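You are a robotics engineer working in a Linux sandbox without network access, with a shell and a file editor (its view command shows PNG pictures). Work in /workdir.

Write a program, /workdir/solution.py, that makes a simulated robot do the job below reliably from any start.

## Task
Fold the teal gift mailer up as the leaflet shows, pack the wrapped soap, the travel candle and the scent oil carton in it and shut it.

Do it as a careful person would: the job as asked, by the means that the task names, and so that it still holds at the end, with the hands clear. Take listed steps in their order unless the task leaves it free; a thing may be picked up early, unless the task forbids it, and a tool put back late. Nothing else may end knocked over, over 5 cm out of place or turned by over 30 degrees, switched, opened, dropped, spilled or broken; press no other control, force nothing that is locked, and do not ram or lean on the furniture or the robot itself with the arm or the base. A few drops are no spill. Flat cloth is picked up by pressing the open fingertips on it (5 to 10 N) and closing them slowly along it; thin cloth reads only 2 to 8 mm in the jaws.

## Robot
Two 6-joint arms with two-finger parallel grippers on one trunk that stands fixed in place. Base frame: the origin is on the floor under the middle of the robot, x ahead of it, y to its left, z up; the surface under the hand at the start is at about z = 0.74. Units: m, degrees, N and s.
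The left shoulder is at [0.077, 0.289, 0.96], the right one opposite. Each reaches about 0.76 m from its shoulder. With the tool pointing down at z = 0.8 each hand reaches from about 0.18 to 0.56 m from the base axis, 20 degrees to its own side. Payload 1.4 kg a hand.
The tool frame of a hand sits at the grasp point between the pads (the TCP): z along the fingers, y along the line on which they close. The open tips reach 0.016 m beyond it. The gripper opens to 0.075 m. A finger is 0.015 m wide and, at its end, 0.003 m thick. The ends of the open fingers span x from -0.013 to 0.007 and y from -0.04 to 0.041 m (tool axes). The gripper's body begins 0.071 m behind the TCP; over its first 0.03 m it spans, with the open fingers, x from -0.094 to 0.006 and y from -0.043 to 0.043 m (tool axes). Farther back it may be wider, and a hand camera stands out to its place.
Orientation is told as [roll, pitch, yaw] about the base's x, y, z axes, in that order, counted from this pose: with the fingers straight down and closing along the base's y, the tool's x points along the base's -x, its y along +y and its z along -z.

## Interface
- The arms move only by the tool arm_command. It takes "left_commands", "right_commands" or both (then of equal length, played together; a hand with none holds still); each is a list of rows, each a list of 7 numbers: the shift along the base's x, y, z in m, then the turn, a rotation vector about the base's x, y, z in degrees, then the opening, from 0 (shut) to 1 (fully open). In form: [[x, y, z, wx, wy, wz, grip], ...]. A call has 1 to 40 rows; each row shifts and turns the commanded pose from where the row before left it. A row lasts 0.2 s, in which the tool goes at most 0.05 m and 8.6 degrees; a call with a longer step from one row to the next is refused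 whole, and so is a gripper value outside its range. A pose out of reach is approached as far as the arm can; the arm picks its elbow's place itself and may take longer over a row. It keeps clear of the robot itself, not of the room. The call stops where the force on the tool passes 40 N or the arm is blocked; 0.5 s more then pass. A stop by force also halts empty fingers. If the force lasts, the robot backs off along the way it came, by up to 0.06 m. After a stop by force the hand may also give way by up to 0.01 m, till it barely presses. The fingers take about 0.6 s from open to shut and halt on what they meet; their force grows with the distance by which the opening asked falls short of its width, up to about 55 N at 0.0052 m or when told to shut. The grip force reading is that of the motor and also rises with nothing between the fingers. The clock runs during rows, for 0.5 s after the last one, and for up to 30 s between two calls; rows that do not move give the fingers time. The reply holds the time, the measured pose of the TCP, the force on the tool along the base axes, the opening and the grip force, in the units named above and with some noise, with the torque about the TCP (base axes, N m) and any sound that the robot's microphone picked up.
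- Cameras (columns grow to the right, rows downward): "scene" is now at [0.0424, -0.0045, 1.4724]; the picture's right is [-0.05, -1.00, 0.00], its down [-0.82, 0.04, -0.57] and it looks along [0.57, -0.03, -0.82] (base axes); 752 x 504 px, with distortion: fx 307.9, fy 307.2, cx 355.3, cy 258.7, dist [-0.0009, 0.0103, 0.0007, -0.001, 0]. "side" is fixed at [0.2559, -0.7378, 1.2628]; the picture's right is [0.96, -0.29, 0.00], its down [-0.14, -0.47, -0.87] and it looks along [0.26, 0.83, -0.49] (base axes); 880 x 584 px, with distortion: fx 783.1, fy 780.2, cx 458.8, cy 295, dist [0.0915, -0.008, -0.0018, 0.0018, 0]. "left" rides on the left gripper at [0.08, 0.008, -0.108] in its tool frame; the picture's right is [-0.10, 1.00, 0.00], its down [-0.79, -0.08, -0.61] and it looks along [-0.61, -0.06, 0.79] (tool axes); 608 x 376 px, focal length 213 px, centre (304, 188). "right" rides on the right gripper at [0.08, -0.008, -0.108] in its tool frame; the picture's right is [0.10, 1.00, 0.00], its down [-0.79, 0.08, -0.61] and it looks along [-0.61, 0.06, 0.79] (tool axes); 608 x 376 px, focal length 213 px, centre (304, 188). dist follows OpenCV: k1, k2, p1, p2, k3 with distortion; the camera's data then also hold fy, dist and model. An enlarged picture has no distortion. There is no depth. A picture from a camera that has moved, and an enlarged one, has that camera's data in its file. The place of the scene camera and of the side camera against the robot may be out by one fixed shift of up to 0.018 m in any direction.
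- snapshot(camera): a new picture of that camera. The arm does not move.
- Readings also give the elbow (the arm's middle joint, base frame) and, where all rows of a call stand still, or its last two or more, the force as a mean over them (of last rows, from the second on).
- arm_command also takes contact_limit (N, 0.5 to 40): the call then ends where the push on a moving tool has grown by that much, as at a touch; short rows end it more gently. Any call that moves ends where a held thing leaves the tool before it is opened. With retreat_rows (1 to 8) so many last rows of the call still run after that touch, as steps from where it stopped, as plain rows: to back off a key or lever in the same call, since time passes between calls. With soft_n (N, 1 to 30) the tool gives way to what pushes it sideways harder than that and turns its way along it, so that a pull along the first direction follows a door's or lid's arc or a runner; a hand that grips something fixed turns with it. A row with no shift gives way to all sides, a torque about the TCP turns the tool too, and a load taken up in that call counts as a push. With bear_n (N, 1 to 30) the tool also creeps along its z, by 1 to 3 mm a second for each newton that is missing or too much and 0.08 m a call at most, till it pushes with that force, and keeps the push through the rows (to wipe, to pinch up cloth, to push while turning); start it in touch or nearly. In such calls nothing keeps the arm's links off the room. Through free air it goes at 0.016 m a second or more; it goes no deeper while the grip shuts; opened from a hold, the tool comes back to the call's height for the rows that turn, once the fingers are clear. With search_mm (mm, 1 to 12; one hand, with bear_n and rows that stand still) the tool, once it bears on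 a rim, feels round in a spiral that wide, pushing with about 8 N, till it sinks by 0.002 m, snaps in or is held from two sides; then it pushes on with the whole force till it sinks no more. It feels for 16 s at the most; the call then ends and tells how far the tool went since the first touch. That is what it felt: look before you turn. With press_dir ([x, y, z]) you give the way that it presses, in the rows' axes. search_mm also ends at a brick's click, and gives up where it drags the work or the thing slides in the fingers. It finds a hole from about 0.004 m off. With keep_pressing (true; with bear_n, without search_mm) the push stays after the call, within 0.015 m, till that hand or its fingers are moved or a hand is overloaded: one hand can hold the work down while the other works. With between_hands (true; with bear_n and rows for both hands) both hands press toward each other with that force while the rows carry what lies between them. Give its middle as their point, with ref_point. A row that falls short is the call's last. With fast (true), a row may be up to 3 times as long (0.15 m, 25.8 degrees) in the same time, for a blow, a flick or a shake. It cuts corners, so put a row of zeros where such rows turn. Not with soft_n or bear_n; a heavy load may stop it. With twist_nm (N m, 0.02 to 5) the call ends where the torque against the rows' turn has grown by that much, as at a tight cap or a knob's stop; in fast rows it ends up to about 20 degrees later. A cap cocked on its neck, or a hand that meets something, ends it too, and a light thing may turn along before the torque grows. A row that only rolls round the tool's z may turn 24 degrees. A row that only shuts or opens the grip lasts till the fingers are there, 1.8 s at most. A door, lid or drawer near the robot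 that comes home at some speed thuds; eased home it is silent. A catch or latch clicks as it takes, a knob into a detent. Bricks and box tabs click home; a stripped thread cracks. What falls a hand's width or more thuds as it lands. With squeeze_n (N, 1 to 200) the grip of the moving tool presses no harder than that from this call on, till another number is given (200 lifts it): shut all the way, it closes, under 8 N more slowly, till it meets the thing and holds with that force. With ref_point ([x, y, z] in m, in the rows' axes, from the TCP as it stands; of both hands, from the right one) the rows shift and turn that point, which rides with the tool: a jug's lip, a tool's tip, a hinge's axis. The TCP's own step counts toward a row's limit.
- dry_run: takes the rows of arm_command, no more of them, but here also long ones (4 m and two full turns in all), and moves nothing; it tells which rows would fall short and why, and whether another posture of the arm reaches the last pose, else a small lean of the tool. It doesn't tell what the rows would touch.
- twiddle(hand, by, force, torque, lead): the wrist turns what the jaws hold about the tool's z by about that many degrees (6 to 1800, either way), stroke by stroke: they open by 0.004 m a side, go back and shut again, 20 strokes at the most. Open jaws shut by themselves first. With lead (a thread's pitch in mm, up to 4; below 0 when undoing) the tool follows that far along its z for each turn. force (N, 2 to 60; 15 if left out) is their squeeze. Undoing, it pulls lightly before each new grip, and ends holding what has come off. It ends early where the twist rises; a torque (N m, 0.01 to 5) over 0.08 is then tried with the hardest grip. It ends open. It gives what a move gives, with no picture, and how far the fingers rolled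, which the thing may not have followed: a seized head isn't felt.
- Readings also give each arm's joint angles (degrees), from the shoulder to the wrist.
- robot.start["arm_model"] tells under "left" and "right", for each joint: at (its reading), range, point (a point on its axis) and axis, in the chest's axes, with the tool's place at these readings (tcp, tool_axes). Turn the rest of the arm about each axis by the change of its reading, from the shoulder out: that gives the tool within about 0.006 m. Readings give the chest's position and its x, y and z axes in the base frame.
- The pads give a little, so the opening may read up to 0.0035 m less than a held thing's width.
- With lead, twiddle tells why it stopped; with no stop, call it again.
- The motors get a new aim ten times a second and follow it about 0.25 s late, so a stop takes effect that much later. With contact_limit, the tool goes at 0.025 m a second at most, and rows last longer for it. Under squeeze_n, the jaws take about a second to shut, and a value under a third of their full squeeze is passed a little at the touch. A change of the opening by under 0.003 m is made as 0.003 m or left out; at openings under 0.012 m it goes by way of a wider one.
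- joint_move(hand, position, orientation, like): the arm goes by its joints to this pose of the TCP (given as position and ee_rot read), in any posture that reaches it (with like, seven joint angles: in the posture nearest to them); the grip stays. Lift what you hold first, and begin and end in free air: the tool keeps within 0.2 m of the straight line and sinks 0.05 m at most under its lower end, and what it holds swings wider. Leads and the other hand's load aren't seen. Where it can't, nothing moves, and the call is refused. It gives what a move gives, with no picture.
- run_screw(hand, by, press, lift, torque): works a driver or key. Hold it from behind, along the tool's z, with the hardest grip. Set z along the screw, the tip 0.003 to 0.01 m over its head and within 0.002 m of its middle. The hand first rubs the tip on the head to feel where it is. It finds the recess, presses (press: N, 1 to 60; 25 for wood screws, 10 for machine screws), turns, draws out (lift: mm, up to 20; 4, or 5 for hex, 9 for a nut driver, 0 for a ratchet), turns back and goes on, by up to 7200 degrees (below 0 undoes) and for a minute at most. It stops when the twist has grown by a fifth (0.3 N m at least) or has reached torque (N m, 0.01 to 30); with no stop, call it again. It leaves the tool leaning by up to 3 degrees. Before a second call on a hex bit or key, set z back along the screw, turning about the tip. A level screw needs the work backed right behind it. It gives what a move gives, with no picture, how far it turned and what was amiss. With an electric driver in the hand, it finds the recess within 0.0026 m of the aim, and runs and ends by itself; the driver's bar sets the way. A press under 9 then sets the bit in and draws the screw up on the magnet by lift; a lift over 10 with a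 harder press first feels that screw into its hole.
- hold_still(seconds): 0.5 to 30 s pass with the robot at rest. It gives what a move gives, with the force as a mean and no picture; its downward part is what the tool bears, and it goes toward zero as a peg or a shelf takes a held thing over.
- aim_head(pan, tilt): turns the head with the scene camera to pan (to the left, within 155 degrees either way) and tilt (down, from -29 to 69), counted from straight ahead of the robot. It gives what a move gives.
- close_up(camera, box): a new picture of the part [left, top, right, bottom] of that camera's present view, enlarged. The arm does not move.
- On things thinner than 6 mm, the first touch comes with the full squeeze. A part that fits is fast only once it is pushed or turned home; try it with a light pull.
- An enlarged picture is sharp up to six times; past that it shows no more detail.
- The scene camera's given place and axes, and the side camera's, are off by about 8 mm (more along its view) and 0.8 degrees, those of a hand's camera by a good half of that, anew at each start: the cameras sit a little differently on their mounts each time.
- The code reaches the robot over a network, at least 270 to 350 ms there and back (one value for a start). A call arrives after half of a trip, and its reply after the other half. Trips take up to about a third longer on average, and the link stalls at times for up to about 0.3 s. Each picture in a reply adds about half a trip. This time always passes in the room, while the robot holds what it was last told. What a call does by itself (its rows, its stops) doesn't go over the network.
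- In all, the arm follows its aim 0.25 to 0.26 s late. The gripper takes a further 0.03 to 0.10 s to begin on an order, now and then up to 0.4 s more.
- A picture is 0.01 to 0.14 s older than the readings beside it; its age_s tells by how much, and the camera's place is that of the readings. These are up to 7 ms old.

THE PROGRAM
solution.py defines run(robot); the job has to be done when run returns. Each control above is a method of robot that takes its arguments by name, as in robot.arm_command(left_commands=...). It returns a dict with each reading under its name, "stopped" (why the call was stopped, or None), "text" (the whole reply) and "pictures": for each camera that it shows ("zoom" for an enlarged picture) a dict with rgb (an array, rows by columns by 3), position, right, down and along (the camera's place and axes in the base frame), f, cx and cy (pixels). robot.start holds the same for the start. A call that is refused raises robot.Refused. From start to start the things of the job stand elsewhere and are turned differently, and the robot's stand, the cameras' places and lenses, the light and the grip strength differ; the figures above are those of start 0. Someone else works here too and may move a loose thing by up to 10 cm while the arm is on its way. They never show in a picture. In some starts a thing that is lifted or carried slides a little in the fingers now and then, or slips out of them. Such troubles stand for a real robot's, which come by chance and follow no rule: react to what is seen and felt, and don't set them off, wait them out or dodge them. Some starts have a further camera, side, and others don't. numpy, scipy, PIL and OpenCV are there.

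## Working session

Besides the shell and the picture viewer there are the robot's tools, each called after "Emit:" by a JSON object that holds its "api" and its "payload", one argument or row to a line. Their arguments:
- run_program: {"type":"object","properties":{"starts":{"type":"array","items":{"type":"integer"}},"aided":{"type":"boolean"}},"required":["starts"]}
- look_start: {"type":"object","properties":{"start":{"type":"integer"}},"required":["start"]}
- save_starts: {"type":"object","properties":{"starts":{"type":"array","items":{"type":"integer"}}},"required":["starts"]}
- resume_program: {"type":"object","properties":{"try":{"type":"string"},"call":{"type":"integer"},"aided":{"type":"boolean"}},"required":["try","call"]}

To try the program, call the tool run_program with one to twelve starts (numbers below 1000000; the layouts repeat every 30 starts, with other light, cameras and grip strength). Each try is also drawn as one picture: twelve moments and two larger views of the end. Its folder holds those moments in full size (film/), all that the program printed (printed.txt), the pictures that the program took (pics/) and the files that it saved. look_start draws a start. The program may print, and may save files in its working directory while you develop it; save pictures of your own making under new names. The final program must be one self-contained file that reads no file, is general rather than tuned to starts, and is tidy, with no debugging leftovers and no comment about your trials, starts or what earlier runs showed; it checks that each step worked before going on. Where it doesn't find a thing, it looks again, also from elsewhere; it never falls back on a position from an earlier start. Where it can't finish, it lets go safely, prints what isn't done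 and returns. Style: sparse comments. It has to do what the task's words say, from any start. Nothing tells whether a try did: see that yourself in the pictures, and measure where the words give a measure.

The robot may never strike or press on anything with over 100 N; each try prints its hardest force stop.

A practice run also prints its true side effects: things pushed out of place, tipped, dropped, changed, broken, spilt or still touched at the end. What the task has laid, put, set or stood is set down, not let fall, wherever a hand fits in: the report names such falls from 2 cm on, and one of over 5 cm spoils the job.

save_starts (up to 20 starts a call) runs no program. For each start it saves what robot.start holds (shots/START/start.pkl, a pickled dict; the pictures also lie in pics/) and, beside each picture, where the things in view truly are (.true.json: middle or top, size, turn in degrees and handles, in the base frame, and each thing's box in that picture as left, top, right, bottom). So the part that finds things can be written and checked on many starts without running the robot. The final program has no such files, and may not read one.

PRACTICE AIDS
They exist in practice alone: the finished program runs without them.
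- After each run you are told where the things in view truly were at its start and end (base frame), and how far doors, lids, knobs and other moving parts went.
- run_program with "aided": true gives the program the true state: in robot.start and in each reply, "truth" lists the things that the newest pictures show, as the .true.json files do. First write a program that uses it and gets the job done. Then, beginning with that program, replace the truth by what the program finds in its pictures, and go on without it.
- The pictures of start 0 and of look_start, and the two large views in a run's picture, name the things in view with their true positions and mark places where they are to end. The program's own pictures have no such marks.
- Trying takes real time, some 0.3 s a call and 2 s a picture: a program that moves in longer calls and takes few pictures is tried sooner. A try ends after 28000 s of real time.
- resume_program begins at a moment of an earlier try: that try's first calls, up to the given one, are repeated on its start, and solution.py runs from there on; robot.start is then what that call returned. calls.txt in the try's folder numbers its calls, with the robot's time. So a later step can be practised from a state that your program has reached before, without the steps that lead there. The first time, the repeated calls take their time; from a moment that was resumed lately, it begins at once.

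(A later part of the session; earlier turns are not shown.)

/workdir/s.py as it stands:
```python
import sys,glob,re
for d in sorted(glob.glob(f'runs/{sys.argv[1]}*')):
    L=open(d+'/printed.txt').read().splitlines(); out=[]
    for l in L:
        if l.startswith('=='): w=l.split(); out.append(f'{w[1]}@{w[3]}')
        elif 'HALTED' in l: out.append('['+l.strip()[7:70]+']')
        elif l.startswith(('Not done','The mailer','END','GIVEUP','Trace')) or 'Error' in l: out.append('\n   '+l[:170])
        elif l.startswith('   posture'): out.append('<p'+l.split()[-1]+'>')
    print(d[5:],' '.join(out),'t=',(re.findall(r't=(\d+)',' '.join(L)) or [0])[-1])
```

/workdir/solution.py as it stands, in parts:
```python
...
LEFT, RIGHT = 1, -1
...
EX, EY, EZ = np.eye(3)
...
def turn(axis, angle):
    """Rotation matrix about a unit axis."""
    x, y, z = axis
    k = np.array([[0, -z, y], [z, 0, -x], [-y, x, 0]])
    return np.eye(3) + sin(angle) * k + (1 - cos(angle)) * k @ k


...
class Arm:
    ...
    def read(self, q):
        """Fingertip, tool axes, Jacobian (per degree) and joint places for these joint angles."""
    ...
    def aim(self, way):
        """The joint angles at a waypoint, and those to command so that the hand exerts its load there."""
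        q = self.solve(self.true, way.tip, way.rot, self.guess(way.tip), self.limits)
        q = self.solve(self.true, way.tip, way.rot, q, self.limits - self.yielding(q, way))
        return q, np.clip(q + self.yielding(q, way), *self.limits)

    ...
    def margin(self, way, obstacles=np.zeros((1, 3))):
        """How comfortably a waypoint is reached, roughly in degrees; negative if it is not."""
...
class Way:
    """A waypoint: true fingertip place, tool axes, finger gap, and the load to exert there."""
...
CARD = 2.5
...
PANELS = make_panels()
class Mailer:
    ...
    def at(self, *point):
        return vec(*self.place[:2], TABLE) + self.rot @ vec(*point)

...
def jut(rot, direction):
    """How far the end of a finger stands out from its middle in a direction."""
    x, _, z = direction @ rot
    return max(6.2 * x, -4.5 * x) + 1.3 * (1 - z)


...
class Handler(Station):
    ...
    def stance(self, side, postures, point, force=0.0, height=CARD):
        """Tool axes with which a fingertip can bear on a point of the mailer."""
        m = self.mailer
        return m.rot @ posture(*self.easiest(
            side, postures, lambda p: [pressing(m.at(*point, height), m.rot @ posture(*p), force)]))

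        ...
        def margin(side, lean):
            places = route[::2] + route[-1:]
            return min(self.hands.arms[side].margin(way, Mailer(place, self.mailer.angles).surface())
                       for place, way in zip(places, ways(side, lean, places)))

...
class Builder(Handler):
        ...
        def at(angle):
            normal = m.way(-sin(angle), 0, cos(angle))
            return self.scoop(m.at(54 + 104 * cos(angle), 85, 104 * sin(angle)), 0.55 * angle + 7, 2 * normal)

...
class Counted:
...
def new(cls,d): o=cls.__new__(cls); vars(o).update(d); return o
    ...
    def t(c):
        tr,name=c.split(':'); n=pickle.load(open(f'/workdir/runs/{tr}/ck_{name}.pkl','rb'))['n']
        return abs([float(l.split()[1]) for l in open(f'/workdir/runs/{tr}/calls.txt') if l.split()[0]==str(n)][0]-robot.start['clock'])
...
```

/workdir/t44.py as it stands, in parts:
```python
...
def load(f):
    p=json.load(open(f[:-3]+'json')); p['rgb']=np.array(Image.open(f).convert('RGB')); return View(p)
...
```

```bash
cd /workdir && python3 s.py 127 && grep -n "  ! " runs/127_start*/printed.txt | cut -c1-260 && grep -h "landed\|bearing" runs/127_start*/printed.txt | cut -c1-50
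```

```text
127_start306 slide1@33 pry_side1@42 pry_side-1@50 pry_front1@58 pry_front2@66 raise_back1@74 fold_front1@87 fold_back1@105 fold_ears-1@122 square_walls1@138 square_walls2@151 roll_side-1@164 slide1@192 fold_ears1@201 fold_ears2@220 roll_side1@233 seat_side-1@263 slide1@280 packtravelca1@290 <p-4.5> packwrappeds1@307 packscentoil1@324 <p-4.7> fold_tuck1@341 fold_wing-1@357 fold_wing-2@387 fold_wing1@409 crease_lid1@441 tuck_in1@467 
   The mailer is folded, packed and shut. end@511 t= 1194
127_start316 slide1@33 slide2@42 pry_side1@51 pry_side-1@59 pry_front1@67 pry_front2@75 [stopped in row 8 (left hand): the force on the tool passed its ] pry_front3@85 [stopped in row 8 (left hand): the force on the tool passed its ] slide3@95 slide4@104 raise_back1@113 fold_front1@126 fold_back1@144 fold_ears-1@161 square_walls1@177 roll_side-1@190 fold_ears1@218 fold_ears2@237 roll_side1@250 seat_side-1@281 slide1@297 packtravelca1@307 packwrappeds1@324 <p-32.9> packwrappeds2@338 packscentoil1@355 <p-10.7> packscentoil2@369 fold_tuck1@386 fold_wing-1@404 fold_wing1@430 crease_lid1@461 tuck_in1@490 
   The mailer is folded, packed and shut. end@527 t= 1200
127_start332 slide1@33 pry_side1@42 pry_side-1@50 pry_front1@58 pry_front2@66 raise_back1@74 fold_front1@87 fold_back1@105 fold_ears-1@123 fold_ears-2@139 square_walls1@149 roll_side-1@162 slide1@189 fold_ears1@198 fold_ears2@217 roll_side1@230 [the side wall is not in the jaws] seat_side1@256 seat_side-1@272 packtravelca1@289 [the travel candle has moved] packtravelca2@300 packwrappeds1@317 packscentoil1@334 <p-7.9> <p-16.8> <p-10.7> <p-5.8> <p-5.3> <p-3.6> <p-3.6> <p-1.4> <p1.4> <p-1.6> packscentoil2@340 fold_tuck1@357 fold_wing-1@375 fold_wing1@407 crease_lid1@436 tuck_in1@465 
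   The mailer is folded, packed and shut. end@504 t= 1186
127_start342 slide1@33 pry_side1@42 pry_side-1@50 pry_front1@58 pry_front2@66 raise_back1@74 fold_front1@87 fold_back1@105 fold_ears-1@122 fold_ears-2@138 square_walls1@148 square_walls2@161 roll_side-1@174 slide1@204 fold_ears1@213 fold_ears2@232 roll_side1@245 [the side wall is not in the jaws] roll_side2@271 seat_side-1@291 packtravelca1@310 packwrappeds1@327 packscentoil1@344 fold_tuck1@361 fold_wing-1@377 fold_wing1@409 crease_lid1@434 tuck_in1@460 
   The mailer is folded, packed and shut. end@496 t= 1185
127_start355 slide1@33 pry_side1@42 pry_side-1@50 pry_front1@58 pry_front2@66 raise_back1@74 fold_front1@87 fold_back1@105 fold_ears-1@122 square_walls1@138 square_walls2@151 roll_side-1@164 slide1@194 fold_ears1@203 fold_ears2@222 roll_side1@235 seat_side-1@267 packtravelca1@285 packwrappeds1@302 [the mailer has moved] packwrappeds2@322 packscentoil1@339 fold_tuck1@356 fold_wing-1@374 fold_wing1@404 crease_lid1@431 tuck_in1@459 
   The mailer is folded, packed and shut. end@492 t= 1142
runs/127_start306/printed.txt:49:  ! 178 arm_command stopped in row 6 (right hand): the held thing left the tool; the commanded pose is now the measured one []
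runs/127_start306/printed.txt:53:  ! 184 arm_command None ['heard: click, click']
runs/127_start306/printed.txt:81:  ! 255 arm_command None ['heard: click, click']
runs/127_start306/printed.txt:154:  ! 501 arm_command stopped in row 1 (left hand): the held thing left the tool; the commanded pose is now the measured one []
runs/127_start316/printed.txt:24:  ! 80 arm_command stopped in row 8 (left hand): the force on the tool passed its limit at 55 N (the readings are from after the stop); the commanded pose is now the measured one []
runs/127_start316/printed.txt:29:  ! 90 arm_command stopped in row 8 (left hand): the force on the tool passed its limit at 57 N (the readings are from after the stop); the commanded pose is now the measured one []
runs/127_start316/printed.txt:64:  ! 210 arm_command None ['heard: click, click']
runs/127_start316/printed.txt:89:  ! 273 arm_command None ['heard: click, click']
runs/127_start332/printed.txt:49:  ! 175 arm_command stopped in row 4 (right hand): the held thing left the tool; the commanded pose is now the measured one []
runs/127_start332/printed.txt:53:  ! 181 arm_command None ['heard: click, click']
runs/127_start332/printed.txt:84:  ! 262 arm_command None ['heard: click, click']
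runs/127_start332/printed.txt:167:  ! 493 arm_command stopped in row 7 (left hand): the held thing left the tool; the commanded pose is now the measured one []
runs/127_start342/printed.txt:52:  ! 190 arm_command stopped in row 6 (right hand): the held thing left the tool; the commanded pose is now the measured one []
runs/127_start342/printed.txt:56:  ! 196 arm_command None ['heard: click, click']
runs/127_start342/printed.txt:89:  ! 283 arm_command None ['heard: click, click']
runs/127_start342/printed.txt:155:  ! 485 arm_command stopped in row 7 (left hand): the held thing left the tool; the commanded pose is now the measured one []
runs/127_start355/printed.txt:49:  ! 180 arm_command stopped in row 5 (left hand): the force on the tool passed its limit at 40 N (the readings are from after the stop); the commanded pose is now the measured one []
runs/127_start355/printed.txt:53:  ! 186 arm_command None ['heard: click, click']
runs/127_start355/printed.txt:79:  ! 254 arm_command stopped in row 4 (left hand): the held thing left the tool; the commanded pose is now the measured one []
runs/127_start355/printed.txt:82:  ! 259 arm_command None ['heard: click, click']
  landed 86.6 bare 0.5 off -1.4 l:[-11.  87.  65.]
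  bearing bare 0.0 l:[-12.  87.  64.] F[  0.5  -0.
  landed 86.3 bare 0.0 off -1.7 r:[-12. -86.  61.]
  bearing bare 0.0 r:[-14. -83.  61.] F[ -1.   -2.
  landed 87.3 bare 0.0 off -2.2 r:[-13. -87.  61.]
  landed 88.0 bare 0.0 off -1.5 r:[-13. -88.  61.]
  bearing bare 0.0 r:[-15. -86.  61.] F[ -0.9  -2.
  landed 85.7 bare 0.0 off -2.3 l:[-10.  86.  64.]
  landed 86.4 bare 0.0 off -1.6 l:[-12.  86.  64.]
  bearing bare 0.0 l:[-13.  87.  62.] F[ -0.3   0.
  landed 87.6 bare 0.0 off -0.4 r:[-11. -88.  61.]
  bearing bare 0.0 r:[-13. -84.  60.] F[ -1.4  -2.
  landed 88.2 bare 0.0 off -1.3 r:[-12. -88.  62.]
  bearing bare 0.0 r:[-14. -86.  60.] F[ -0.9  -2.
  landed 87.5 bare 2.0 off 2.8 l:[-12.  88.  64.] 
  landed 84.4 bare 0.0 off -0.3 l:[-8. 84. 64.] F[
  bearing bare 0.2 l:[-8. 84. 63.] F[ -1.1   0.9 -
  landed 87.2 bare 0.0 off -0.8 r:[-11. -87.  61.]
  bearing bare 0.0 r:[ -8. -89.  60.] F[ -1.   -0.
  landed 88.0 bare 0.0 off -1.5 r:[-11. -88.  62.]
  bearing bare 0.0 r:[ -9. -89.  62.] F[ -1.2  -1.
  landed 87.1 bare 0.5 off -0.9 l:[-11.  87.  63.]
  bearing bare 0.8 l:[-12.  88.  61.] F[  0.1  -0.
  landed 86.7 bare 0.0 off -1.3 r:[ -9. -87.  61.]
  bearing bare 0.0 r:[ -8. -86.  62.] F[ -0.7  -0.
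  landed 89.2 bare 2.5 off 1.8 r:[ -9. -89.  60.] 
  bearing bare 2.5 r:[ -8. -89.  61.] F[ -0.8  -0.
  landed 85.3 bare 0.0 off -2.7 l:[-7. 85. 63.] F[
  landed 86.9 bare 0.5 off -1.1 l:[-10.  87.  63.]
  bearing bare 0.5 l:[-10.  89.  61.] F[ -0.5   0.
  landed 86.3 bare 0.0 off -1.7 r:[-10. -86.  62.]
  bearing bare 0.0 r:[-10. -85.  62.] F[ -0.9  -1.
  landed 88.1 bare 0.0 off -1.4 r:[-10. -88.  60.]
  bearing bare 0.5 r:[-10. -88.  62.] F[ -0.9  -0.
```

```bash
cd /workdir && sed -n 1,45p runs/127_start316/printed.txt | cut -c1-220; sed -n 1,110p src/h.py
```

```text
calibrated 1 [1.7 2.6 1.2 2.1 1.8 2.9] 3 [-0.4  0.  -0.   0.6 -1.  -0.5] [17.6 -8.8  0.3] [0.8 3.7 3.1]
calibrated -1 [1.3 1.6 2.  1.3 1.2 1.1] 3 [-0.4  0.3 -0.   5.3  0.4 -2.2] [32.9 -9.7 -3.3] [-0.4 -3.8  2.8]
  look 33 [345.3 215.3  -8.7] 0.86/349 
== slide1 call 33 t=63
   route [345.3 215.3  -8.7] [452.  92.   6.] 14
  look 42 [428.2 111.7   9.7] 0.93/352 Lto=5 Lin=-4 Rou=-3 Rto=5
== slide2 call 42 t=91
   route [428.2 111.7   9.7] [452.  92.   6.] 3
  look 51 [454.2  89.1   6.4] 0.95/350 Rin=-3
== pry_side1 call 51 t=112
  pinched 60.2 l:[ -1. 179.   3.] F[ -0.2   2.6 -27.6] |  |  
  rocked 53.3 l:[ -0. 173.  23.] F[  0.5   2.7 -20.9] |  |  
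  look 59 [454.   89.8   6.6] 0.95/351 Lin=15 Rto=8
== pry_side-1 call 59 t=132
  pinched 58.9 r:[  -2. -179.   -2.] F[ -0.6  -2.9 -25.8] |  |  
  rocked 54.3 r:[   8. -168.   22.] F[ -0.1  -2.6 -20.7] |  |  
  look 67 [453.8  88.7   6.4] 0.95/352 Lto=2 Rin=10
== pry_front1 call 67 t=155
  pinched 57.8 l:[-81.  48.   3.] F[ -2.2   0.2 -29.2] |  |  
  rocked 38.4 l:[-74.  48.  17.] F[ -2.6  -0.1 -21.4] |  |  
  look 75 [453.8  88.3   6.2] 0.96/356 front=8 Lto=-2 Lin=20
== pry_front2 call 75 t=176
  pinched 56.3 l:[-82.  49.   3.] F[ -2.3   0.2 -29. ] |  |  
  ! 80 arm_command stopped in row 8 (left hand): the force on the tool passed its limit at 55 N (the readings are from after the stop); the commanded pose is now the measured one []
   HALTED stopped in row 8 (left hand): the force on the tool passed its limit at 55 N (the readings are from after the stop); the commanded pose is now the measured one
  look 85 [458.8  87.2   6.1] 0.95/352 front=14 Rbaea=-3 Rto=3
== pry_front3 call 85 t=200
  pinched 56.9 l:[-80.  50.   1.] F[ -2.5  -0.1 -27.7] |  |  
  ! 90 arm_command stopped in row 8 (left hand): the force on the tool passed its limit at 57 N (the readings are from after the stop); the commanded pose is now the measured one []
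   HALTED stopped in row 8 (left hand): the force on the tool passed its limit at 57 N (the readings are from after the stop); the commanded pose is now the measured one
  look 95 [469.2  87.1   6. ] 0.87/321 front=27
== slide3 call 95 t=224
   route [469.2  87.1   6. ] [452.  92.   6.] 2
  look 104 [447.6  90.1   4.7] 0.85/328 
== slide4 call 104 t=247
   route [447.6  90.1   4.7] [452.  92.   6.] 2
  look 113 [454.2  93.6   4.8] 0.86/330 Rin=13
== raise_back1 call 113 t=269
  under l:[152.  71.  59.] F[ 1.  -1.1 -0.1] r:[-86. -26.   8.] F[-0.7 -1.2 -6.8] |  |  
  raised l:[ 29.  70. 114.] F[-1.8 -1.1  1.1] r:[-28. -21.   8.] F[ -0.6  -1.8 -14.9] |  |  
  look 126 [449.8  94.6   7.4] 0.88/300 front=20 back=37 lid=3 Lin=17 Lwi=6 Rbaea=-6 Rwi=-5
== fold_front1 call 126 t=310
  peak l:[-19.  41.  25.] F[ 10.8  -0.8 -21.1] r:[ 17. -33.   2.] F[ -0.4  -1.2 -21.6] |  |  
  look 144 [449.7  93.9   7. ] 0.93/393 front=82 back=34 lid=5 Lfrea=-30 Lto=2 Lwi=11 Rfrea=-29 Rwi=-2
== fold_back1 call 144 t=352
# ---------------------------------------------------------------- making the box

# How the hand stands (lean back, lean aside, roll) at each angle of an ear, stroke by stroke.
FRONT_STROKE = [(-70, 15, 15, -60), (-30, 15, 35, -60), (30, 22, 40, -60), (90, 15, 40, -60), (150, 3, 40, -60)]
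FIRST_BACK_STROKE = [(-20, 10, 54, 0), (10, 15, 45, 0), (50, 20, 45, 0), (90, 20, 45, 8)]
LAST_BACK_STROKE = [(90, 35, 42, -90), (125, 32, 35, -90)]


class Builder(Handler):
    def __init__(self, robot):
        super().__init__(robot)
        self.pried = set()

    def pry_front(self):
        rot = self.stance(LEFT, [(0, a, -90) for a in (0, 12, -12)], (-80, 50), 27)
        self.pry(LEFT, 'front', (-108.7, 50), 60, rot, 32 if self.mailer.angles['front'] < 4 else 40)

    def scoop(self, point, roll=15.0, force=(0, 0, 0)):
        """The open left hand, lying low, with its lower fingertip at a point."""
        rot = self.mailer.rot @ slant(LEFT, 25, 22) @ turn(EZ, roll)
        return Way(point + rot[:, 1] * FULL_GAP / 2 * np.sign(rot[2, 1]), rot, FULL_GAP, force)

    def raise_back(self):
        """Pressing the bent front flap flat tips the rest of the blank up, and a finger gets under the lid."""
        m, hands = self.mailer, self.hands
        spot, rot = m.at(-88, -30, CARD), self.stance(RIGHT, [(20, -35, 90), (30, -40, 90)], (-88, -30), 8)
        self.travel(RIGHT, pressing(spot + (10 + 40 * sin(m.angles['front'])) * EZ, rot))
        self.untouched = False
        hands.move({RIGHT: [pressing(spot, rot), pressing(spot, rot, 8)]}, step=8)
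        self.travel(LEFT, self.scoop(m.at(120, 165, 17)), height=150)
        hands.move({LEFT: [self.scoop(m.at(145, 110, 17)), self.scoop(m.at(157, 85, 25))]}, step=15)
        tr(self, 'under', LEFT, RIGHT, fresh=True)  # dev
        self.lift_off(RIGHT)
        self.hold(RIGHT, (-25, -30), [(30, -35, 90), (35, -40, 90)], 16)

        def at(angle):
            normal = m.way(-sin(angle), 0, cos(angle))
            return self.scoop(m.at(54 + 104 * cos(angle), 85, 104 * sin(angle)), 0.55 * angle + 7, 2 * normal)

        hands.move({LEFT: [at(a) for a in (30, 50, 70, 90)]}, step=15, rest=1)
        tr(self, 'raised', LEFT, RIGHT, fresh=True)  # dev
        hands.move({LEFT: [at(a) for a in (75, 60, 45, 30)] + [at(30).but(m.way(-25, 100, 30), force=0 * EZ)]}, step=20)
        self.lift_off(RIGHT, height=15)
        m.angles['back'] = 40

    def before_front(self, rest):
        """The left fingertip's path on the outside of the front wall."""
        m = self.mailer
        rot = self.stance(LEFT, [(b, 20, -90) for b in (30, 25, 20, 15)], (-112, 42))
        lean = np.degrees(np.arctan2(rot[:, 2] @ m.way(1, 0, 0), -rot[2, 2]))

        def at(angle, extra=0.0, clear=0.0):
            radius = np.interp(angle, (15, 45, 100, 140), (47, 45, 45, 43))
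            clear += (54.6 - radius) * np.tan(np.radians(np.clip(100 - lean - angle, 0, 60)))
            push = (moment('front', angle, rest) + 27 * max(0, angle - 134)) / radius
            draw = push * np.interp(angle, (30, 70), (0.7, 0))
            return behind(m.folded({'front': angle}), 'front', (-54.1 - radius, 42), rot, push + extra, draw, clear)

        start = at(rest, clear=6)
        start.tip[2] = max(start.tip[2], TABLE + jut(rot, -EZ) + 2)
        self.travel(LEFT, start.but(m.way(-6, 0, 0)))
        return at

    def fold_front(self, peak=154):
        self.hold(RIGHT, (20, -35), [(10, -45, 0), (18, -45, 0), (25, -45, 0)], 22)
        rest = self.mailer.angles['front']
        at = self.before_front(rest)
        self.sweep(LEFT, at, [*np.linspace(rest, 130, int((130 - rest) / 20) + 2), (130 + peak) / 2, peak])
        tr(self, 'peak', LEFT, RIGHT, fresh=True)  # dev
        self.hands.move({LEFT: [at(a) for a in (140, 130, 115, 100)] + [at(88, 0, 12)]}, step=15)
        self.lift_off(LEFT, height=50)
        self.lift_off(RIGHT, height=60)
        self.mailer.angles['front'] = rest_after(peak)

    def behind_lid(self, angle, extra=0.0, rest=999.0, slid=0.0):
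        """The left fingertip behind the lid, with the back wall at this angle; slid takes it down onto the wall."""
        m, radius = self.mailer, 106 - 63 * slid
        toward, rise = np.interp(angle, (60, 110), (25, 10)), np.interp(angle, (60, 110), (22, 33)) + 27 * slid
        push = (moment('back', angle, rest) + 27 * max(0, angle - 134)) / radius
        return behind(m.folded({'back': angle}), 'back', (54.1 + radius, 76 - 14 * slid),
                      m.rot @ slant(LEFT, toward, rise), push + extra)

    def reach_behind_lid(self):
        start = self.behind_lid(self.mailer.angles['back'] - 14)
        self.travel(LEFT, start.but(self.mailer.way(0, 80, 5)))
        self.untouched = False
        self.hands.move({LEFT: start}, step=20)

    def fold_back(self, peak=152):
        m, rest = self.mailer, self.mailer.angles['back']
        self.hold(RIGHT, (-15, -122), [(0, -40, 0), (10, -45, 0)], 22)
        self.reach_behind_lid()
        self.sweep(LEFT, lambda a, extra: self.behind_lid(a, extra, rest), np.linspace(rest, 126, 4), most=1)
        self.hands.move({LEFT: [self.behind_lid(124, 0, 68, k) for k in (0.25, 0.5, 0.75, 1)]}, step=12, rest=1)
        self.sweep(LEFT, lambda a, extra: self.behind_lid(a, extra, 68, 1), [124, 134, (134 + peak) / 2, peak])
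        tr(self, 'peak', LEFT, RIGHT, fresh=True)  # dev
        ways = [self.behind_lid(a, 0, 86, 1) for a in (140, 130, 115, 100, 85)]
        self.hands.move({LEFT: ways + [ways[-1].but(m.way(25, 0, 0)), ways[-1].but(m.way(25, 120, 60))]}, step=18)
        self.lift_off(RIGHT)
        m.angles['back'] = rest_after(peak)

    def stroke_ear(self, name, stroke, peak):
        m, side = self.mailer, name[1]
        rest, (angles, *leans), end = m.angles[name], np.array(stroke).T, np.sign(PANELS[name].outline[0, 0])

        def at(angle, rest, clear=0.0):
            back, aside, roll = (np.interp(angle, angles, lean) for lean in leans)
            rot = m.rot @ posture(back, side * aside, side * roll)
            return behind(m.folded({name: angle}), name, (71 * end, 126 * side), rot,
                          moment(name, angle, rest) / 36, 0, clear)
```

```bash
cd /workdir && sed -n 74,96p runs/127_start316/calls.txt | cut -c1-250; ls runs/127_start316 runs/127_start316/pics | head -60
```

```text
74 175.9 s arm_command
75 176.3 s close_up
76 181.4 s arm_command
77 181.7 s close_up
78 185.7 s arm_command
79 188.2 s arm_command
80 191.0 s arm_command
81 192.2 s arm_command
82 193.8 s arm_command
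83 196.4 s arm_command
84 199.7 s arm_command
85 200.0 s close_up
86 205.2 s arm_command
87 205.6 s close_up
88 209.6 s arm_command
89 212.2 s arm_command
90 214.9 s arm_command
91 216.2 s arm_command
92 217.9 s arm_command
93 221.3 s arm_command
94 224.5 s arm_command
95 224.9 s close_up
96 231.2 s arm_command
runs/127_start316:
calls.txt
ck_crease_lid1.pkl
ck_end.pkl
ck_fold_back1.pkl
ck_fold_ears-1.pkl
ck_fold_ears1.pkl
ck_fold_ears2.pkl
ck_fold_front1.pkl
ck_fold_tuck1.pkl
ck_fold_wing-1.pkl
ck_fold_wing1.pkl
ck_packscentoil1.pkl
ck_packscentoil2.pkl
ck_packtravelca1.pkl
ck_packwrappeds1.pkl
ck_packwrappeds2.pkl
ck_pry_front1.pkl
ck_pry_front2.pkl
ck_pry_front3.pkl
ck_pry_side-1.pkl
ck_pry_side1.pkl
ck_raise_back1.pkl
ck_roll_side-1.pkl
ck_roll_side1.pkl
ck_seat_side-1.pkl
ck_slide1.pkl
ck_slide2.pkl
ck_slide3.pkl
ck_slide4.pkl
ck_square_walls1.pkl
ck_tuck_in1.pkl
film
film.png
goods_307.pkl
goods_324.pkl
goods_338.pkl
goods_355.pkl
goods_369.pkl
goods_386.pkl
hand_311.pkl
hand_328.pkl
hand_342.pkl
hand_359.pkl
hand_373.pkl
look_033.pkl
look_042.pkl
look_051.pkl
look_059.pkl
look_067.pkl
look_075.pkl
look_085.pkl
look_095.pkl
look_104.pkl
look_113.pkl
look_126.pkl
look_144.pkl
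look_161.pkl
look_177.pkl
look_190.pkl
```

```bash
cd /workdir && cat src/b.py
```

```text
# ---------------------------------------------------------------- arms

JOINTS = [0, 1, 3, 4, 5, 6]
STIFFNESS = np.radians([80e3, 80e3, 80e3, 10e3, 10e3, 10e3])  # N mm per degree
FRICTION = vec(400, 600, 600, 80, 80, 80)  # N mm
GIVE = 0.08  # how much the links yield under load, as a share of what the motors show
STRAIGHT_ELBOW = 30
TIP = vec(-2.5, 0, 16)  # middle of the fingers' end, in the tool frame
FULL_GAP = 75.0
# Boxes round the gripper's body, the wrist, the camera's stalk and the camera, from the fingertip in tool axes.
BULK = np.array([[(-94, -43, -115), (10, 43, -72)], [(-80, -38, -270), (-4, 38, -115)],
                 [(9, -10, -140), (80, 10, -112)], [(74, -24, -160), (115, 24, -120)]])


class Arm:
    """Kinematics of one arm: as the motors read it, and as it truly stands."""

    def __init__(self, start, side):
        model = start['arm_model'][NAME[side]]
        chest = np.array(start['chest position'])
        self.side = side
        self.zero = np.array(model['at'])[JOINTS]
        self.range = np.array(model['range'])[JOINTS]
        self.limits = np.maximum(self.range.T + [[2], [-2]], vec(-180, -180, STRAIGHT_ELBOW, -180, -180, -180))
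        self.points = 1e3 * (np.array(model['point'])[JOINTS] + chest)
        self.axes = [unit(a) for a in np.array(model['axis'])[JOINTS]]
        self.tcp = 1e3 * (np.array(model['tcp']) + chest)
        self.tool = Rotation.from_matrix(np.array(model['tool_axes']).T).as_matrix()
        self.offsets, self.shift = np.zeros(6), np.zeros(3)
        self.lens_turn, self.lens_shift = np.zeros(3), np.zeros(3)

    def read(self, q):
        """Fingertip, tool axes, Jacobian (per degree) and joint places for these joint angles."""
        rot, move, axes, points = np.eye(3), np.zeros(3), [], []
        for axis, point, angle in zip(self.axes, self.points, q - self.zero):
            axes.append(rot @ axis)
            points.append(rot @ point + move)
            step = turn(axis, angle)
            move = move + rot @ (point - step @ point)
            rot = rot @ step
        axes, points = np.array(axes), np.array(points)
        tip = rot @ (self.tcp + self.tool @ TIP) + move
        jacobian = np.vstack([np.radians(np.cross(axes, tip - points).T), axes.T])
        return tip, rot @ self.tool, jacobian, points

    def true(self, q):
        tip, rot, jacobian, points = self.read(q + self.offsets)
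        return tip + self.shift, rot, jacobian, points + self.shift

    def solve(self, model, tip, rot, q, limits=None):
        """Joint angles for a pose. Where they would pass their limits, the hand leans to keep its tip in place."""
        low, high = self.range.T if limits is None else limits
        q = np.clip(q, low, high)
        for _ in range(30):
            at, axes, jacobian, _ = model(q)
            turns = vec(0.3, 0.15, 0.3)[:, None] * rot.T
            jacobian = np.vstack([jacobian[:3], turns @ jacobian[3:], 0.02 * np.eye(6)])
            error = np.r_[tip - at, turns @ to_rotvec(rot @ axes.T), np.zeros(6)]
            step = np.linalg.lstsq(jacobian, error, rcond=None)[0]
            if (q + step < low).any() or (q + step > high).any():
                step = lsq_linear(jacobian, error, (low - q, high - q), method='bvls').x
            q = q + step * min(1, 25 / (abs(step).max() + 1e-9))
            if abs(step).max() < 0.01:
                break
        return q

    def guess(self, tip):
        out = tip - self.points[0]
        swing = -self.side * np.degrees(np.arctan2(out[1], out[0]))
        return vec(swing, 35, 90, 40, 90, swing)

    def nearest(self, tip, rot):
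        return self.read(self.solve(self.read, tip, rot, self.guess(tip), self.limits))[:2]

    def yielding(self, q, way):
        jacobian = self.true(q)[2]
        return (1 + GIVE) * (np.degrees(jacobian[:3].T) @ way.force + jacobian[3:].T @ way.moment) / STIFFNESS

    def aim(self, way):
        """The joint angles at a waypoint, and those to command so that the hand exerts its load there."""
        q = self.solve(self.true, way.tip, way.rot, self.guess(way.tip), self.limits)
        q = self.solve(self.true, way.tip, way.rot, q, self.limits - self.yielding(q, way))
        return q, np.clip(q + self.yielding(q, way), *self.limits)

    def shelf_room(self, tip, rot):
        """How far the camera, the gripper and the wrist keep from the shelf that the arms stand on."""
        balls = vec((105, 0, -140, 25), (105, 28 * self.side, -140, 25), (-42, 0, -110, 65), (-42, 0, -210, 40))
        x, _, z = (tip + balls[:, :3] @ rot.T).T
        return (np.maximum(x - 140, z - 880) - balls[:, 3]).min()

    def margin(self, way, obstacles=np.zeros((1, 3))):
        """How comfortably a waypoint is reached, roughly in degrees; negative if it is not."""
        q, told = self.aim(way)
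        tip, rot, _, _ = self.true(q)
        miss = np.linalg.norm(np.r_[tip - way.tip, to_rotvec(rot @ way.rot.T)])
        near = ((obstacles - tip) @ rot)[:, None]
        room = np.maximum(BULK[:, 0] - near, near - BULK[:, 1]).max(2).min()
        tip, rot, _, points = self.read(told)
        body = [tip + rot @ p for p in ([105, 0, -140], [-42, 0, -110], [-42, 0, -210])] + [points[3]]
        shelf = min(self.shelf_room(tip, rot), max(points[3][0] - 185, points[3][2] - 925))
        pole = min(np.hypot(*p[:2]) for p in body) - 130
        shoulder = np.linalg.norm(body[0] - points[1]) - 75
        return min(abs(told - self.limits).min() - miss, shelf / 2, pole / 2, shoulder / 2, room / 1.5)


class Way:
    """A waypoint: true fingertip place, tool axes, finger gap, and the load to exert there."""

    def __init__(self, tip, rot, gap=0.0, force=(0, 0, 0), moment=(0, 0, 0)):
        self.tip, self.rot, self.gap = np.array(tip, float), rot, gap
        self.force, self.moment = np.array(force, float), np.array(moment, float)

    def but(self, shift=0.0, **changes):
        return Way(**{**vars(self), 'tip': self.tip + shift, **changes})


def difference(start, end):
    """The shift of the TCP and the turn that lead from one pose to another."""
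    return np.r_[end[0] - start[0] - (end[1] - start[1]) @ TIP, to_rotvec(end[1] @ start[1].T)]


def between(start, end, share):
    return start[0] + share * (end[0] - start[0]), from_rotvec(share * to_rotvec(end[1] @ start[1].T)) @ start[1]


class Hands:
    """Moves both hands by true poses, and keeps track of what the robot was told."""

    carrying, clicks = False, 0

    def __init__(self, robot):
        self.robot = robot
        self.state = dict(robot.start)
        self.arms = {s: Arm(robot.start, s) for s in SIDES}
        self.told = {s: self.reading(s) for s in SIDES}
        self.gaps = {s: self.gap(s) for s in SIDES}
        self.trims = {s: 1 for s in SIDES}
        self.goals = {}

    def note(self, reply):
        self.state.update(reply)
        self.clicks += str(reply.get('heard')).count('click')
        return reply

    def reading(self, side):
        rot = Rotation.from_euler('xyz', self.state[NAME[side] + '_ee_rot'], degrees=True).as_matrix() @ DOWN
        return 1e3 * np.array(self.state[NAME[side] + '_position']) + rot @ TIP, rot

    def gap(self, side):
        return min(FULL_GAP, 1e3 * self.state[NAME[side] + '_finger_gap'])

    def joints(self, side):
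        arm = self.arms[side]
        return arm.solve(arm.read, *self.reading(side), np.array(self.state[NAME[side] + '_joint angles'])[JOINTS])

    def lag(self, side):
        arm, q = self.arms[side], self.joints(side)
        return q, arm.solve(arm.read, *self.told[side], q) - q

    def pose(self, side):
        q, lag = self.lag(side)
        return self.arms[side].true(q - GIVE * lag)[:2]

    def tip(self, side):
        return self.pose(side)[0]

    def force(self, side):
        """What the fingertip exerts, from how far the soft joints lag behind their aim."""
        q, lag = self.lag(side)
        lever = np.degrees(self.arms[side].true(q)[2][:3].T)
        return np.linalg.lstsq(lever / FRICTION[:, None], STIFFNESS * lag / FRICTION, rcond=None)[0]

    def rows(self, paths, step):
        """The commanded poses and gaps, row by row, each with the number of its waypoint."""
        def longest(pairs, step, angle):
            steps = np.array([difference(a, b) for a, b in pairs]).reshape(-1, 2, 3)
            return (np.linalg.norm(steps, axis=2) / [step, angle]).max()

        rows, poses = [], dict(self.told)
        for leg in range(max(map(len, paths.values()))):
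            ways = {s: path[min(leg, len(path) - 1)] for s, path in paths.items()}
            ends = {s: self.arms[s].read(self.arms[s].aim(way)[1])[:2] for s, way in ways.items()}
            least = int(longest([(poses[s], ends[s]) for s in paths], step, 8)) + 1
            for count in range(least, 4 * least + 4):
                lines = {s: [poses[s]] + [self.arms[s].nearest(*between(poses[s], ends[s], k / count))
                                          for k in range(1, count)] + [ends[s]] for s in paths}
                if longest([pair for line in lines.values() for pair in zip(line, line[1:])], 49, 8.5) < 1:
                    break
            else:
                raise Halted('there is no smooth way')
            rows += [(leg, {s: (lines[s][k + 1], np.clip(ways[s].gap, 0, FULL_GAP)) for s in paths})
                     for k in range(count)]
            poses.update(ends)
        return rows

    def play(self, rows, **options):
        """One call of the robot. Returns how many rows were done, and why it ended early if it did."""
        sides, commands = list(rows[0][1]), {}
        poses = {s: [self.told[s]] + [row[s][0] for _, row in rows] for s in sides}
        for s in sides:
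            commands[NAME[s] + '_commands'] = [
                [*(difference(a, b) / [1e3, 1e3, 1e3, 1, 1, 1]).tolist(), float(row[s][1] / FULL_GAP)]
                for a, b, (_, row) in zip(poses[s], poses[s][1:], rows)]
        idle = {s: self.reading(s) for s in SIDES if s not in sides}
        try:
            reply = self.note(self.robot.arm_command(**commands, **options))
        except self.robot.Refused as why:
            raise Halted(f'refused: {why}')
        short = {s: why for s in sides for key, why in reply.items() if key.startswith(NAME[s] + ' hand out of reach')}
        trouble = reply['stopped'] or ' '.join(short.values())
        numbers = re.findall(r'row (\d+)', trouble)
        done = min([int(n) for n in numbers] + [len(rows)])
        for s in sides:
            self.told[s], self.gaps[s] = rows[done - 1][1][s]
        for s, why in short.items():
            length = np.linalg.norm(difference(*poses[s][done - 1:done + 1])[:3])
            lack = 1e3 * float((re.findall(r'short by ([\d.]+) m', why) or [0])[0])
            self.told[s], self.trims[s] = between(*poses[s][done - 1:done + 1], max(0, 1 - lack / (length + 0.1))), 0
        for s in SIDES if reply['stopped'] else ():
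            self.told[s], self.trims[s] = idle.get(s) or self.reading(s), 0
        return done, trouble

    def move(self, paths, step=35.0, rest=0, patience=3, **options):
        """Play a path (or one waypoint) for each hand named."""
        paths = {s: p if isinstance(p, list) else [p] for s, p in paths.items()}
        bearing = [s for s, goal in self.goals.items() if any(way.force[2] < -10 for way in [goal] + paths.get(s, []))]
        self.goals.update({s: path[-1] for s, path in paths.items()})
        rows = self.rows(paths, step)
        rows += rows[-1:] * rest
        for first in range(0, len(rows), 40):
            done, trouble = self.play(rows[first:first + 40], **options)
            # Card sliding out of the jaws stops a call, and so may the friction in an arm that bears down hard.
            # Any stop takes the load off both hands.
            strained = [s for s in bearing if re.search(NAME[s] + r' hand\): the force .* at 4[0-5] N', trouble)]
            if patience and (strained or 'left the tool' in trouble and not self.carrying):
                paths = {s: paths.get(s, [])[rows[first + done - 1][0]:] or [goal] for s, goal in self.goals.items()}
                paths.update({s: [way.but(force=0.85 * way.force) for way in paths[s]] for s in strained})
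                return self.move(paths, step, rest, patience - 1, **options)
            if trouble:
                raise (Crowded if 'other arm' in trouble else Halted)(trouble)

    def trim(self, side):
        """With the hand at rest in free air, correct the record of what it was told."""
        self.trims[side] += 1
        self.told[side] = between(self.told[side], self.reading(side), max(1 / self.trims[side], 0.1))
```

```bash
cd /workdir && sed -n 1,153p src/dev.py | grep -n "def resume" -A28; sed -n 1,40p t48.py; grep -l "pry_front" runs/1[0-2]*/printed.txt | wc -l; for f in runs/1[0-2]*/printed.txt; do awk -v f=$f '/^==/{s=$2} /passed its limit/ && /^  !/{match($0,/at [0-9]+ N/); print f, s, substr($0,RSTART,RLENGTH), $6,$7,$8}' $f; done | sed 's/runs.//; s/.printed.txt//'
```

```text
28:def resume(robot,cls,tr,name):
29-    d=pickle.load(open(f'/workdir/runs/{tr}/ck_{name}.pkl','rb')); r=Counted(robot,d['n']); r.truth={**d['truth'],**r.truth}
30-    j=new(cls,d['job']); j.robot=r; j.hands=new(Hands,d['hands']); j.hands.robot=r; vars(j.hands).setdefault('goals',{}); j.hands.arms={s:new(Arm,a) for s,a in d['arms'].items()}
31-    for a in j.hands.arms.values(): a.limits=np.maximum(a.range.T+[[2],[-2]],vec(-180,-180,STRAIGHT_ELBOW,-180,-180,-180))
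32-    j.hands.goals={s:new(Way,w) for s,w in j.hands.goals.items()}
33-    vars(j).setdefault('tabs',{1:0,-1:0}); vars(j).setdefault('pried',set()); vars(j).setdefault('wall',None); j.scene=new(View,d['scene']); j.mailer=new(Mailer,d['mailer'])
34-    if 'table' in d: j.table=new(Table,d['table'])
35-    if d.get('goods'): j.goods=[new(Good,g) for g in d['goods']]
36-    return j
37-TN={'front':'front wall','back':'back wall','lid':'lid','tuck':'tuck flap'}
38-for _s in SIDES:
39-    for _a,_b in (('front ear','front ear'),('back ear','back ear'),('outer','outer wall'),('top','wall top'),('inner','inner wall'),('wing','lid wing')): TN[_a,_s]=NAME[_s]+' '+_b
40-def short(n): return n if isinstance(n,str) else NAME[n[1]][0].upper()+''.join(w[:2] for w in n[0].split())
41-def true_angles(j): return {k:j.robot.truth['teal gift mailer '+v]['now'] for k,v in TN.items() if 'teal gift mailer '+v in j.robot.truth}
42-def true_place(j):
43-    m=j.robot.truth['teal gift mailer']; return vec(1e3*m['centre'][0],1e3*m['centre'][1],m['yaw']+90)
44-def fmt(a): return ' '.join(f'{short(k)}={v:.0f}' for k,v in a.items() if abs(v)>1.6)
45-from scipy.spatial import cKDTree
46-def hand_cloud(gap):
47-    P=[]
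48-    for s in np.r_[0:30:3,30:82:5]:
49-        x0=np.interp(s,[0,47,70],[-8,-48,-94]); y1=np.interp(s,[0,26,69],[2.2,7,24.5])
50-        for x in np.linspace(x0,6.5,max(3,int((6.5-x0)/5))):
51-            for y in (0,y1): P+=[(x,gap/2+y,16-s),(x,-gap/2-y,16-s)]
52-    for s in (81,98,115):
53-        for x in np.linspace(-97,7,12):
54-            for y in np.linspace(-43,43,10): P.append((x,y,16-s))
55-    for s in range(115,270,12):
56-        for a in range(0,360,20): P.append((-44+(30 if s<210 else 42)*cos(a),(30 if s<210 else 42)*sin(a),16-s))
from mock import *
from lay import things
from t3 import board
from multiprocessing import Pool
def one(s):
    st=pickle.load(open(f'shots/{s}/start.pkl','rb')); v=View(st['pictures']['scene']); t=things(s)['teal gift mailer']
    j=mock((1e3*t['centre'][0],1e3*t['centre'][1],wrap(t['yaw']+90,180))); j.table=Table(v,j.mailer)
    bare=1-filled([(board(s)[:,::-1]-MAP_CORNER[::-1])/CELL],(350,350)); j.table.room=CELL*cv2.distanceTransform(bare,cv2.DIST_L2,5); out=str(s)
    for places,room in ((FOLDING_PLACES,16),(PACKING_PLACES,45)):
        r=j.route(places,room); m=j.mailer; foot=m.local(m.surface()); foot=foot[foot[:,2]<65]
        if r:
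            out+=' '+str([min(40,int(j.table.clearance(foot@turn(EZ,p[2]).T+p))) for p in r]).replace(' ','')+f' max{np.max(r,0)[:2].astype(int)}'
            j.hands.log.clear(); j.slide(places,room); out+=f' m{min(j.hands.arms[k].margin(w) for _,k,w,_ in j.hands.log):.0f}'
        m.angles.update({**locked(1),**locked(-1)})
    return out
if __name__=='__main__':
    with Pool(2) as P: print('\n'.join(P.map(one,range(30))))
12
126_start306 pry_front1 at 40 N row 8 (left
126_start306 pry_front2 at 42 N row 7 (left
126_start306 tuck_in1 at 116 N row 2 (right
126_start314 fold_front1 at 44 N row 6 (left
126_start314 seat_side-1 at 40 N row 2 (right
126_start316 roll_side1 at 40 N row 4 (right
127_start316 pry_front2 at 55 N row 8 (left
127_start316 pry_front3 at 57 N row 8 (left
127_start355 roll_side-1 at 40 N row 5 (left
```

```bash
cd /workdir && cat mock.py; cat t47.py | head -30; cat > t49.py <<'E'
from mock import *
import solution as S
for tr,name in (('127_start316','pry_front2'),('126_start306','pry_front2'),('127_start306','pry_front2'),('127_start332','pry_front2'),('127_start342','pry_front2'),('127_start355','pry_front2')):
    class R: 
        start={}
    d=pickle.load(open(f'runs/{tr}/ck_{name}.pkl','rb'))
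    j=S.new(S.Job,d['job']); j.hands=S.new(S.Hands,d['hands']); j.hands.arms={s:S.new(S.Arm,a) for s,a in d['arms'].items()}; j.mailer=S.new(S.Mailer,d['mailer'])
    m=j.mailer; arm=j.hands.arms[LEFT]
    rot=j.stance(LEFT,[(0,a,-90) for a in (0,12,-12)],(-80,50),27)
    panel=PANELS['front']; out,axis=m.rot@panel.outward,m.rot@panel.axis; span=60
    pivot=m.at(-108.7,50,CARD+jut(rot,-EZ))-span*out
    def rocked(angle,lift,gap,inner=0,outer=0):
        half=turn(axis,angle)@out*(gap/2+1)
        return Way(pivot+half+lift*EZ,turn(axis,angle)@rot,gap,-(inner+outer)*EZ,(inner-outer)*np.cross(half,EZ))
    print(tr,m.place.round(0),arm.shift.round(0),arm.offsets.round(1)); 
    if tr=='127_start316': print(arm.limits)
    for a in (0,20,29,34,40):
        w=rocked(a,0,59,25,-3); q,t=arm.aim(w); print('  ',a,round(arm.margin(w),1),q.round(0),t.round(0),arm.read(t)[0].round(0))
E
python3 t49.py
```

```text
from off import *
class MockHands(Hands):
    g=8.8
    def __init__(s,robot): super().__init__(robot); s.log=[]; s.at={k:Way((250,k*440,920),DOWN) for k in SIDES}; s.tag=''
    def move(s,paths,step=35,rest=0,**o):
        paths={k:p if isinstance(p,list) else [p] for k,p in paths.items()}
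        for i in range(max(map(len,paths.values()))):
            for k,p in paths.items():
                s.at[k]=p[min(i,len(p)-1)]; s.gaps[k]=s.at[k].gap
            for k in paths: s.log.append((s.tag,k,s.at[k],s.at[-k]))
    def pose(s,k): return s.at[k].tip,s.at[k].rot
    def gap(s,k): return s.g
    def trim(s,k): pass
    def stiffness(s,k): return np.eye(3)*1e-3
    def tip(s,k): return s.at[k].tip+1e-3
    def force(s,k): return np.zeros(3)
import off
off.VERBOSE[0]=0; off.say=lambda *a:None; off.Station.confirm=lambda j:None
def mock(place,state={}):
    j=job(place); j.hands=MockHands(j.robot); j.mailer.angles.update(state); return j
def worst(j):
    out={}
    for i,(tag,k,w,_) in enumerate(j.hands.log):
        g=j.hands.arms[k].margin(w)
        if g<out.get(tag,(99,))[0]: out[tag]=(g,k,j.mailer.local(w.tip).round().astype(int).tolist())
    return out
def do(j,tag,f,*a):
    j.hands.tag=tag; f(*a); j.hands.tag='park'; j.hands.at={k:j.home(k) for k in SIDES}
def make_box(j):
    m=j.mailer
    m.angles['front']=8; do(j,'pryF',j.pry_front); m.angles['front']=22
    do(j,'raise',j.raise_back); do(j,'front',j.fold_front); do(j,'back',j.fold_back)
    do(j,'earR',j.fold_ears,RIGHT,80); do(j,'earL',j.fold_ears,LEFT,80); do(j,'square',j.square_walls)
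    for s in (RIGHT,LEFT): do(j,'pry'+NAME[s][0],j.pry_side,s); do(j,'roll'+NAME[s][0],j.roll_side,s)
BOX={'front':88,'back':88,**{(e,s):90 for e in('front ear','back ear','outer') for s in SIDES},**{('top',s):80 for s in SIDES},**{('inner',s):100 for s in SIDES}}
def shut(j):
    for s in SIDES: do(j,'wing'+NAME[s][0],j.fold_wing,s)
    do(j,'tuck',j.fold_tuck); do(j,'close',j.tuck_in)
from t44 import *
d='/workdir/runs/126_start316'; c=pickle.load(open(d+'/ck_slide1.pkl','rb')); T=new(Table,c['table']); print(T.edge)
v=load(d+'/pics/005_scene.png'); v.rot,v.eye=c['job']['head_turn']@v.rot,v.eye+c['job']['head_shift']
im=v.from_above(v.rgb).astype('uint8'); a=im.copy(); a[T.room==0]=(255,0,0)
m=Mailer((452,92,6))
ims=[]
for x in (im,a):
    x=cv2.resize(x,None,fx=4,fy=4,interpolation=cv2.INTER_NEAREST)
    for p in m.corners(): cv2.polylines(x,[((p[:,1::-1]-MAP_CORNER[::-1])/CELL*4+2).astype('int32')],True,(255,255,0))
    r0,c0=((vec(180,-380)-MAP_CORNER)/CELL*4).astype(int); ims.append(x[r0:r0+480,c0:c0+640][::-1,::-1])
Image.fromarray(np.hstack(ims)).save('v_map.png')
127_start316 [454.  88.   6.] [18. -9.  0.] [-0.4  0.  -0.   0.6 -1.  -0.5]
[[-146.  -86.   30.  -86.    4. -116.]
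 [ 171.  116.  173.   86.  176.  116.]]
   0 53.6 [ 35.  36. 111.  32.  91. -49.] [ 35.  42. 114.  32.  83. -49.] [299. 145. 704.]
   20 35.7 [ 29.  49.  88.  59.  80. -56.] [ 29.  55.  90.  50.  77. -58.] [351. 132. 700.]
   29 27.0 [ 27.  57.  75.  73.  76. -60.] [ 27.  63.  77.  59.  75. -63.] [374. 128. 691.]
   34 21.6 [ 26.  63.  66.  80.  74. -62.] [ 26.  68.  68.  64.  74. -66.] [386. 127. 684.]
   40 14.1 [ 25.  70.  54.  91.  72. -65.] [ 25.  76.  56.  72.  73. -69.] [398. 126. 674.]
126_start306 [401. 269.  21.] [-5.  3.  1.] [-2.4 -0.2 -0.1 -1.1 -5.5 -2.2]
   0 36.1 [ 14.  24. 134.  23.  96. -55.] [ 14.  28. 137.  25.  88. -55.] [258. 280. 721.]
   20 44.7 [  8.  36. 113.  50.  87. -63.] [  8.  41. 115.  41.  83. -65.] [314. 282. 718.]
   29 37.6 [  6.  44. 102.  62.  84. -66.] [  6.  48. 104.  48.  82. -69.] [339. 285. 708.]
   34 33.6 [  5.  48.  96.  69.  83. -68.] [  5.  53.  98.  52.  82. -71.] [351. 287. 702.]
   40 28.6 [  4.  54.  89.  77.  81. -70.] [  4.  59.  89.  57.  81. -74.] [364. 290. 692.]
127_start306 [399. 268.  21.] [-5.  3.  1.] [-2.3 -0.2 -0.2 -1.1 -5.5 -2.2]
   0 35.6 [ 14.  24. 135.  23.  96. -55.] [ 14.  28. 137.  25.  88. -55.] [257. 280. 722.]
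   20 45.0 [  8.  36. 114.  50.  87. -63.] [  8.  41. 115.  41.  83. -65.] [312. 282. 718.]
   29 38.0 [  6.  43. 103.  62.  84. -66.] [  6.  48. 105.  48.  82. -69.] [337. 285. 709.]
   34 34.0 [  5.  48.  97.  68.  83. -68.] [  5.  53.  98.  52.  81. -71.] [349. 287. 702.]
   40 29.0 [  4.  54.  89.  76.  81. -70.] [  4.  58.  90.  57.  81. -74.] [362. 290. 692.]
127_start332 [395. 176.   8.] [-12.   3.   1.] [-1.2  0.2 -0.5 -0.4 -1.1 -0.2]
   0 41.6 [ 27.  27. 129.  25.  91. -56.] [ 27.  32. 131.  26.  83. -56.] [263. 211. 716.]
   20 42.7 [ 21.  39. 107.  52.  82. -63.] [ 21.  44. 109.  43.  79. -65.] [319. 200. 713.]
   29 35.3 [ 19.  47.  96.  64.  79. -66.] [ 19.  52.  98.  51.  77. -69.] [343. 198. 704.]
   34 31.0 [ 18.  51.  89.  71.  77. -68.] [ 18.  56.  91.  55.  76. -72.] [356. 197. 697.]
   40 25.6 [ 17.  57.  81.  80.  76. -71.] [ 17.  62.  82.  60.  76. -74.] [369. 197. 687.]
127_start342 [434. 238.  13.] [13. 21.  1.] [-0.2  0.3 -0.3  0.6 -0.6  1.3]
   0 41.5 [ 18.  27. 129.  24.  91. -61.] [ 18.  32. 132.  26.  83. -61.] [280. 242. 715.]
   20 43.0 [ 13.  40. 106.  52.  82. -67.] [ 13.  45. 108.  43.  79. -69.] [338. 238. 711.]
   29 35.4 [ 11.  47.  95.  64.  79. -70.] [ 11.  52.  97.  51.  77. -73.] [363. 239. 702.]
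   34 31.1 [ 10.  52.  88.  71.  78. -72.] [ 10.  57.  90.  55.  77. -75.] [375. 240. 695.]
   40 25.5 [  9.  58.  80.  80.  77. -74.] [  9.  63.  81.  60.  76. -78.] [389. 241. 685.]
127_start355 [424. 206.   8.] [26. -4. -1.] [ 0.5  0.1 -0.   2.9  4.   2.5]
   0 36.2 [ 19.  23. 134.  20.  86. -65.] [ 19.  28. 137.  22.  79. -65.] [267. 228. 717.]
   20 42.5 [ 14.  36. 112.  47.  79. -72.] [ 14.  41. 114.  39.  75. -73.] [327. 223. 713.]
   29 38.8 [ 12.  44. 101.  59.  76. -74.] [ 12.  49. 103.  46.  74. -77.] [353. 223. 703.]
   34 36.0 [ 12.  48.  95.  66.  75. -76.] [ 12.  53.  96.  50.  73. -79.] [366. 223. 696.]
   40 30.9 [ 11.  54.  87.  74.  74. -78.] [ 11.  59.  88.  55.  73. -82.] [380. 224. 685.]
```

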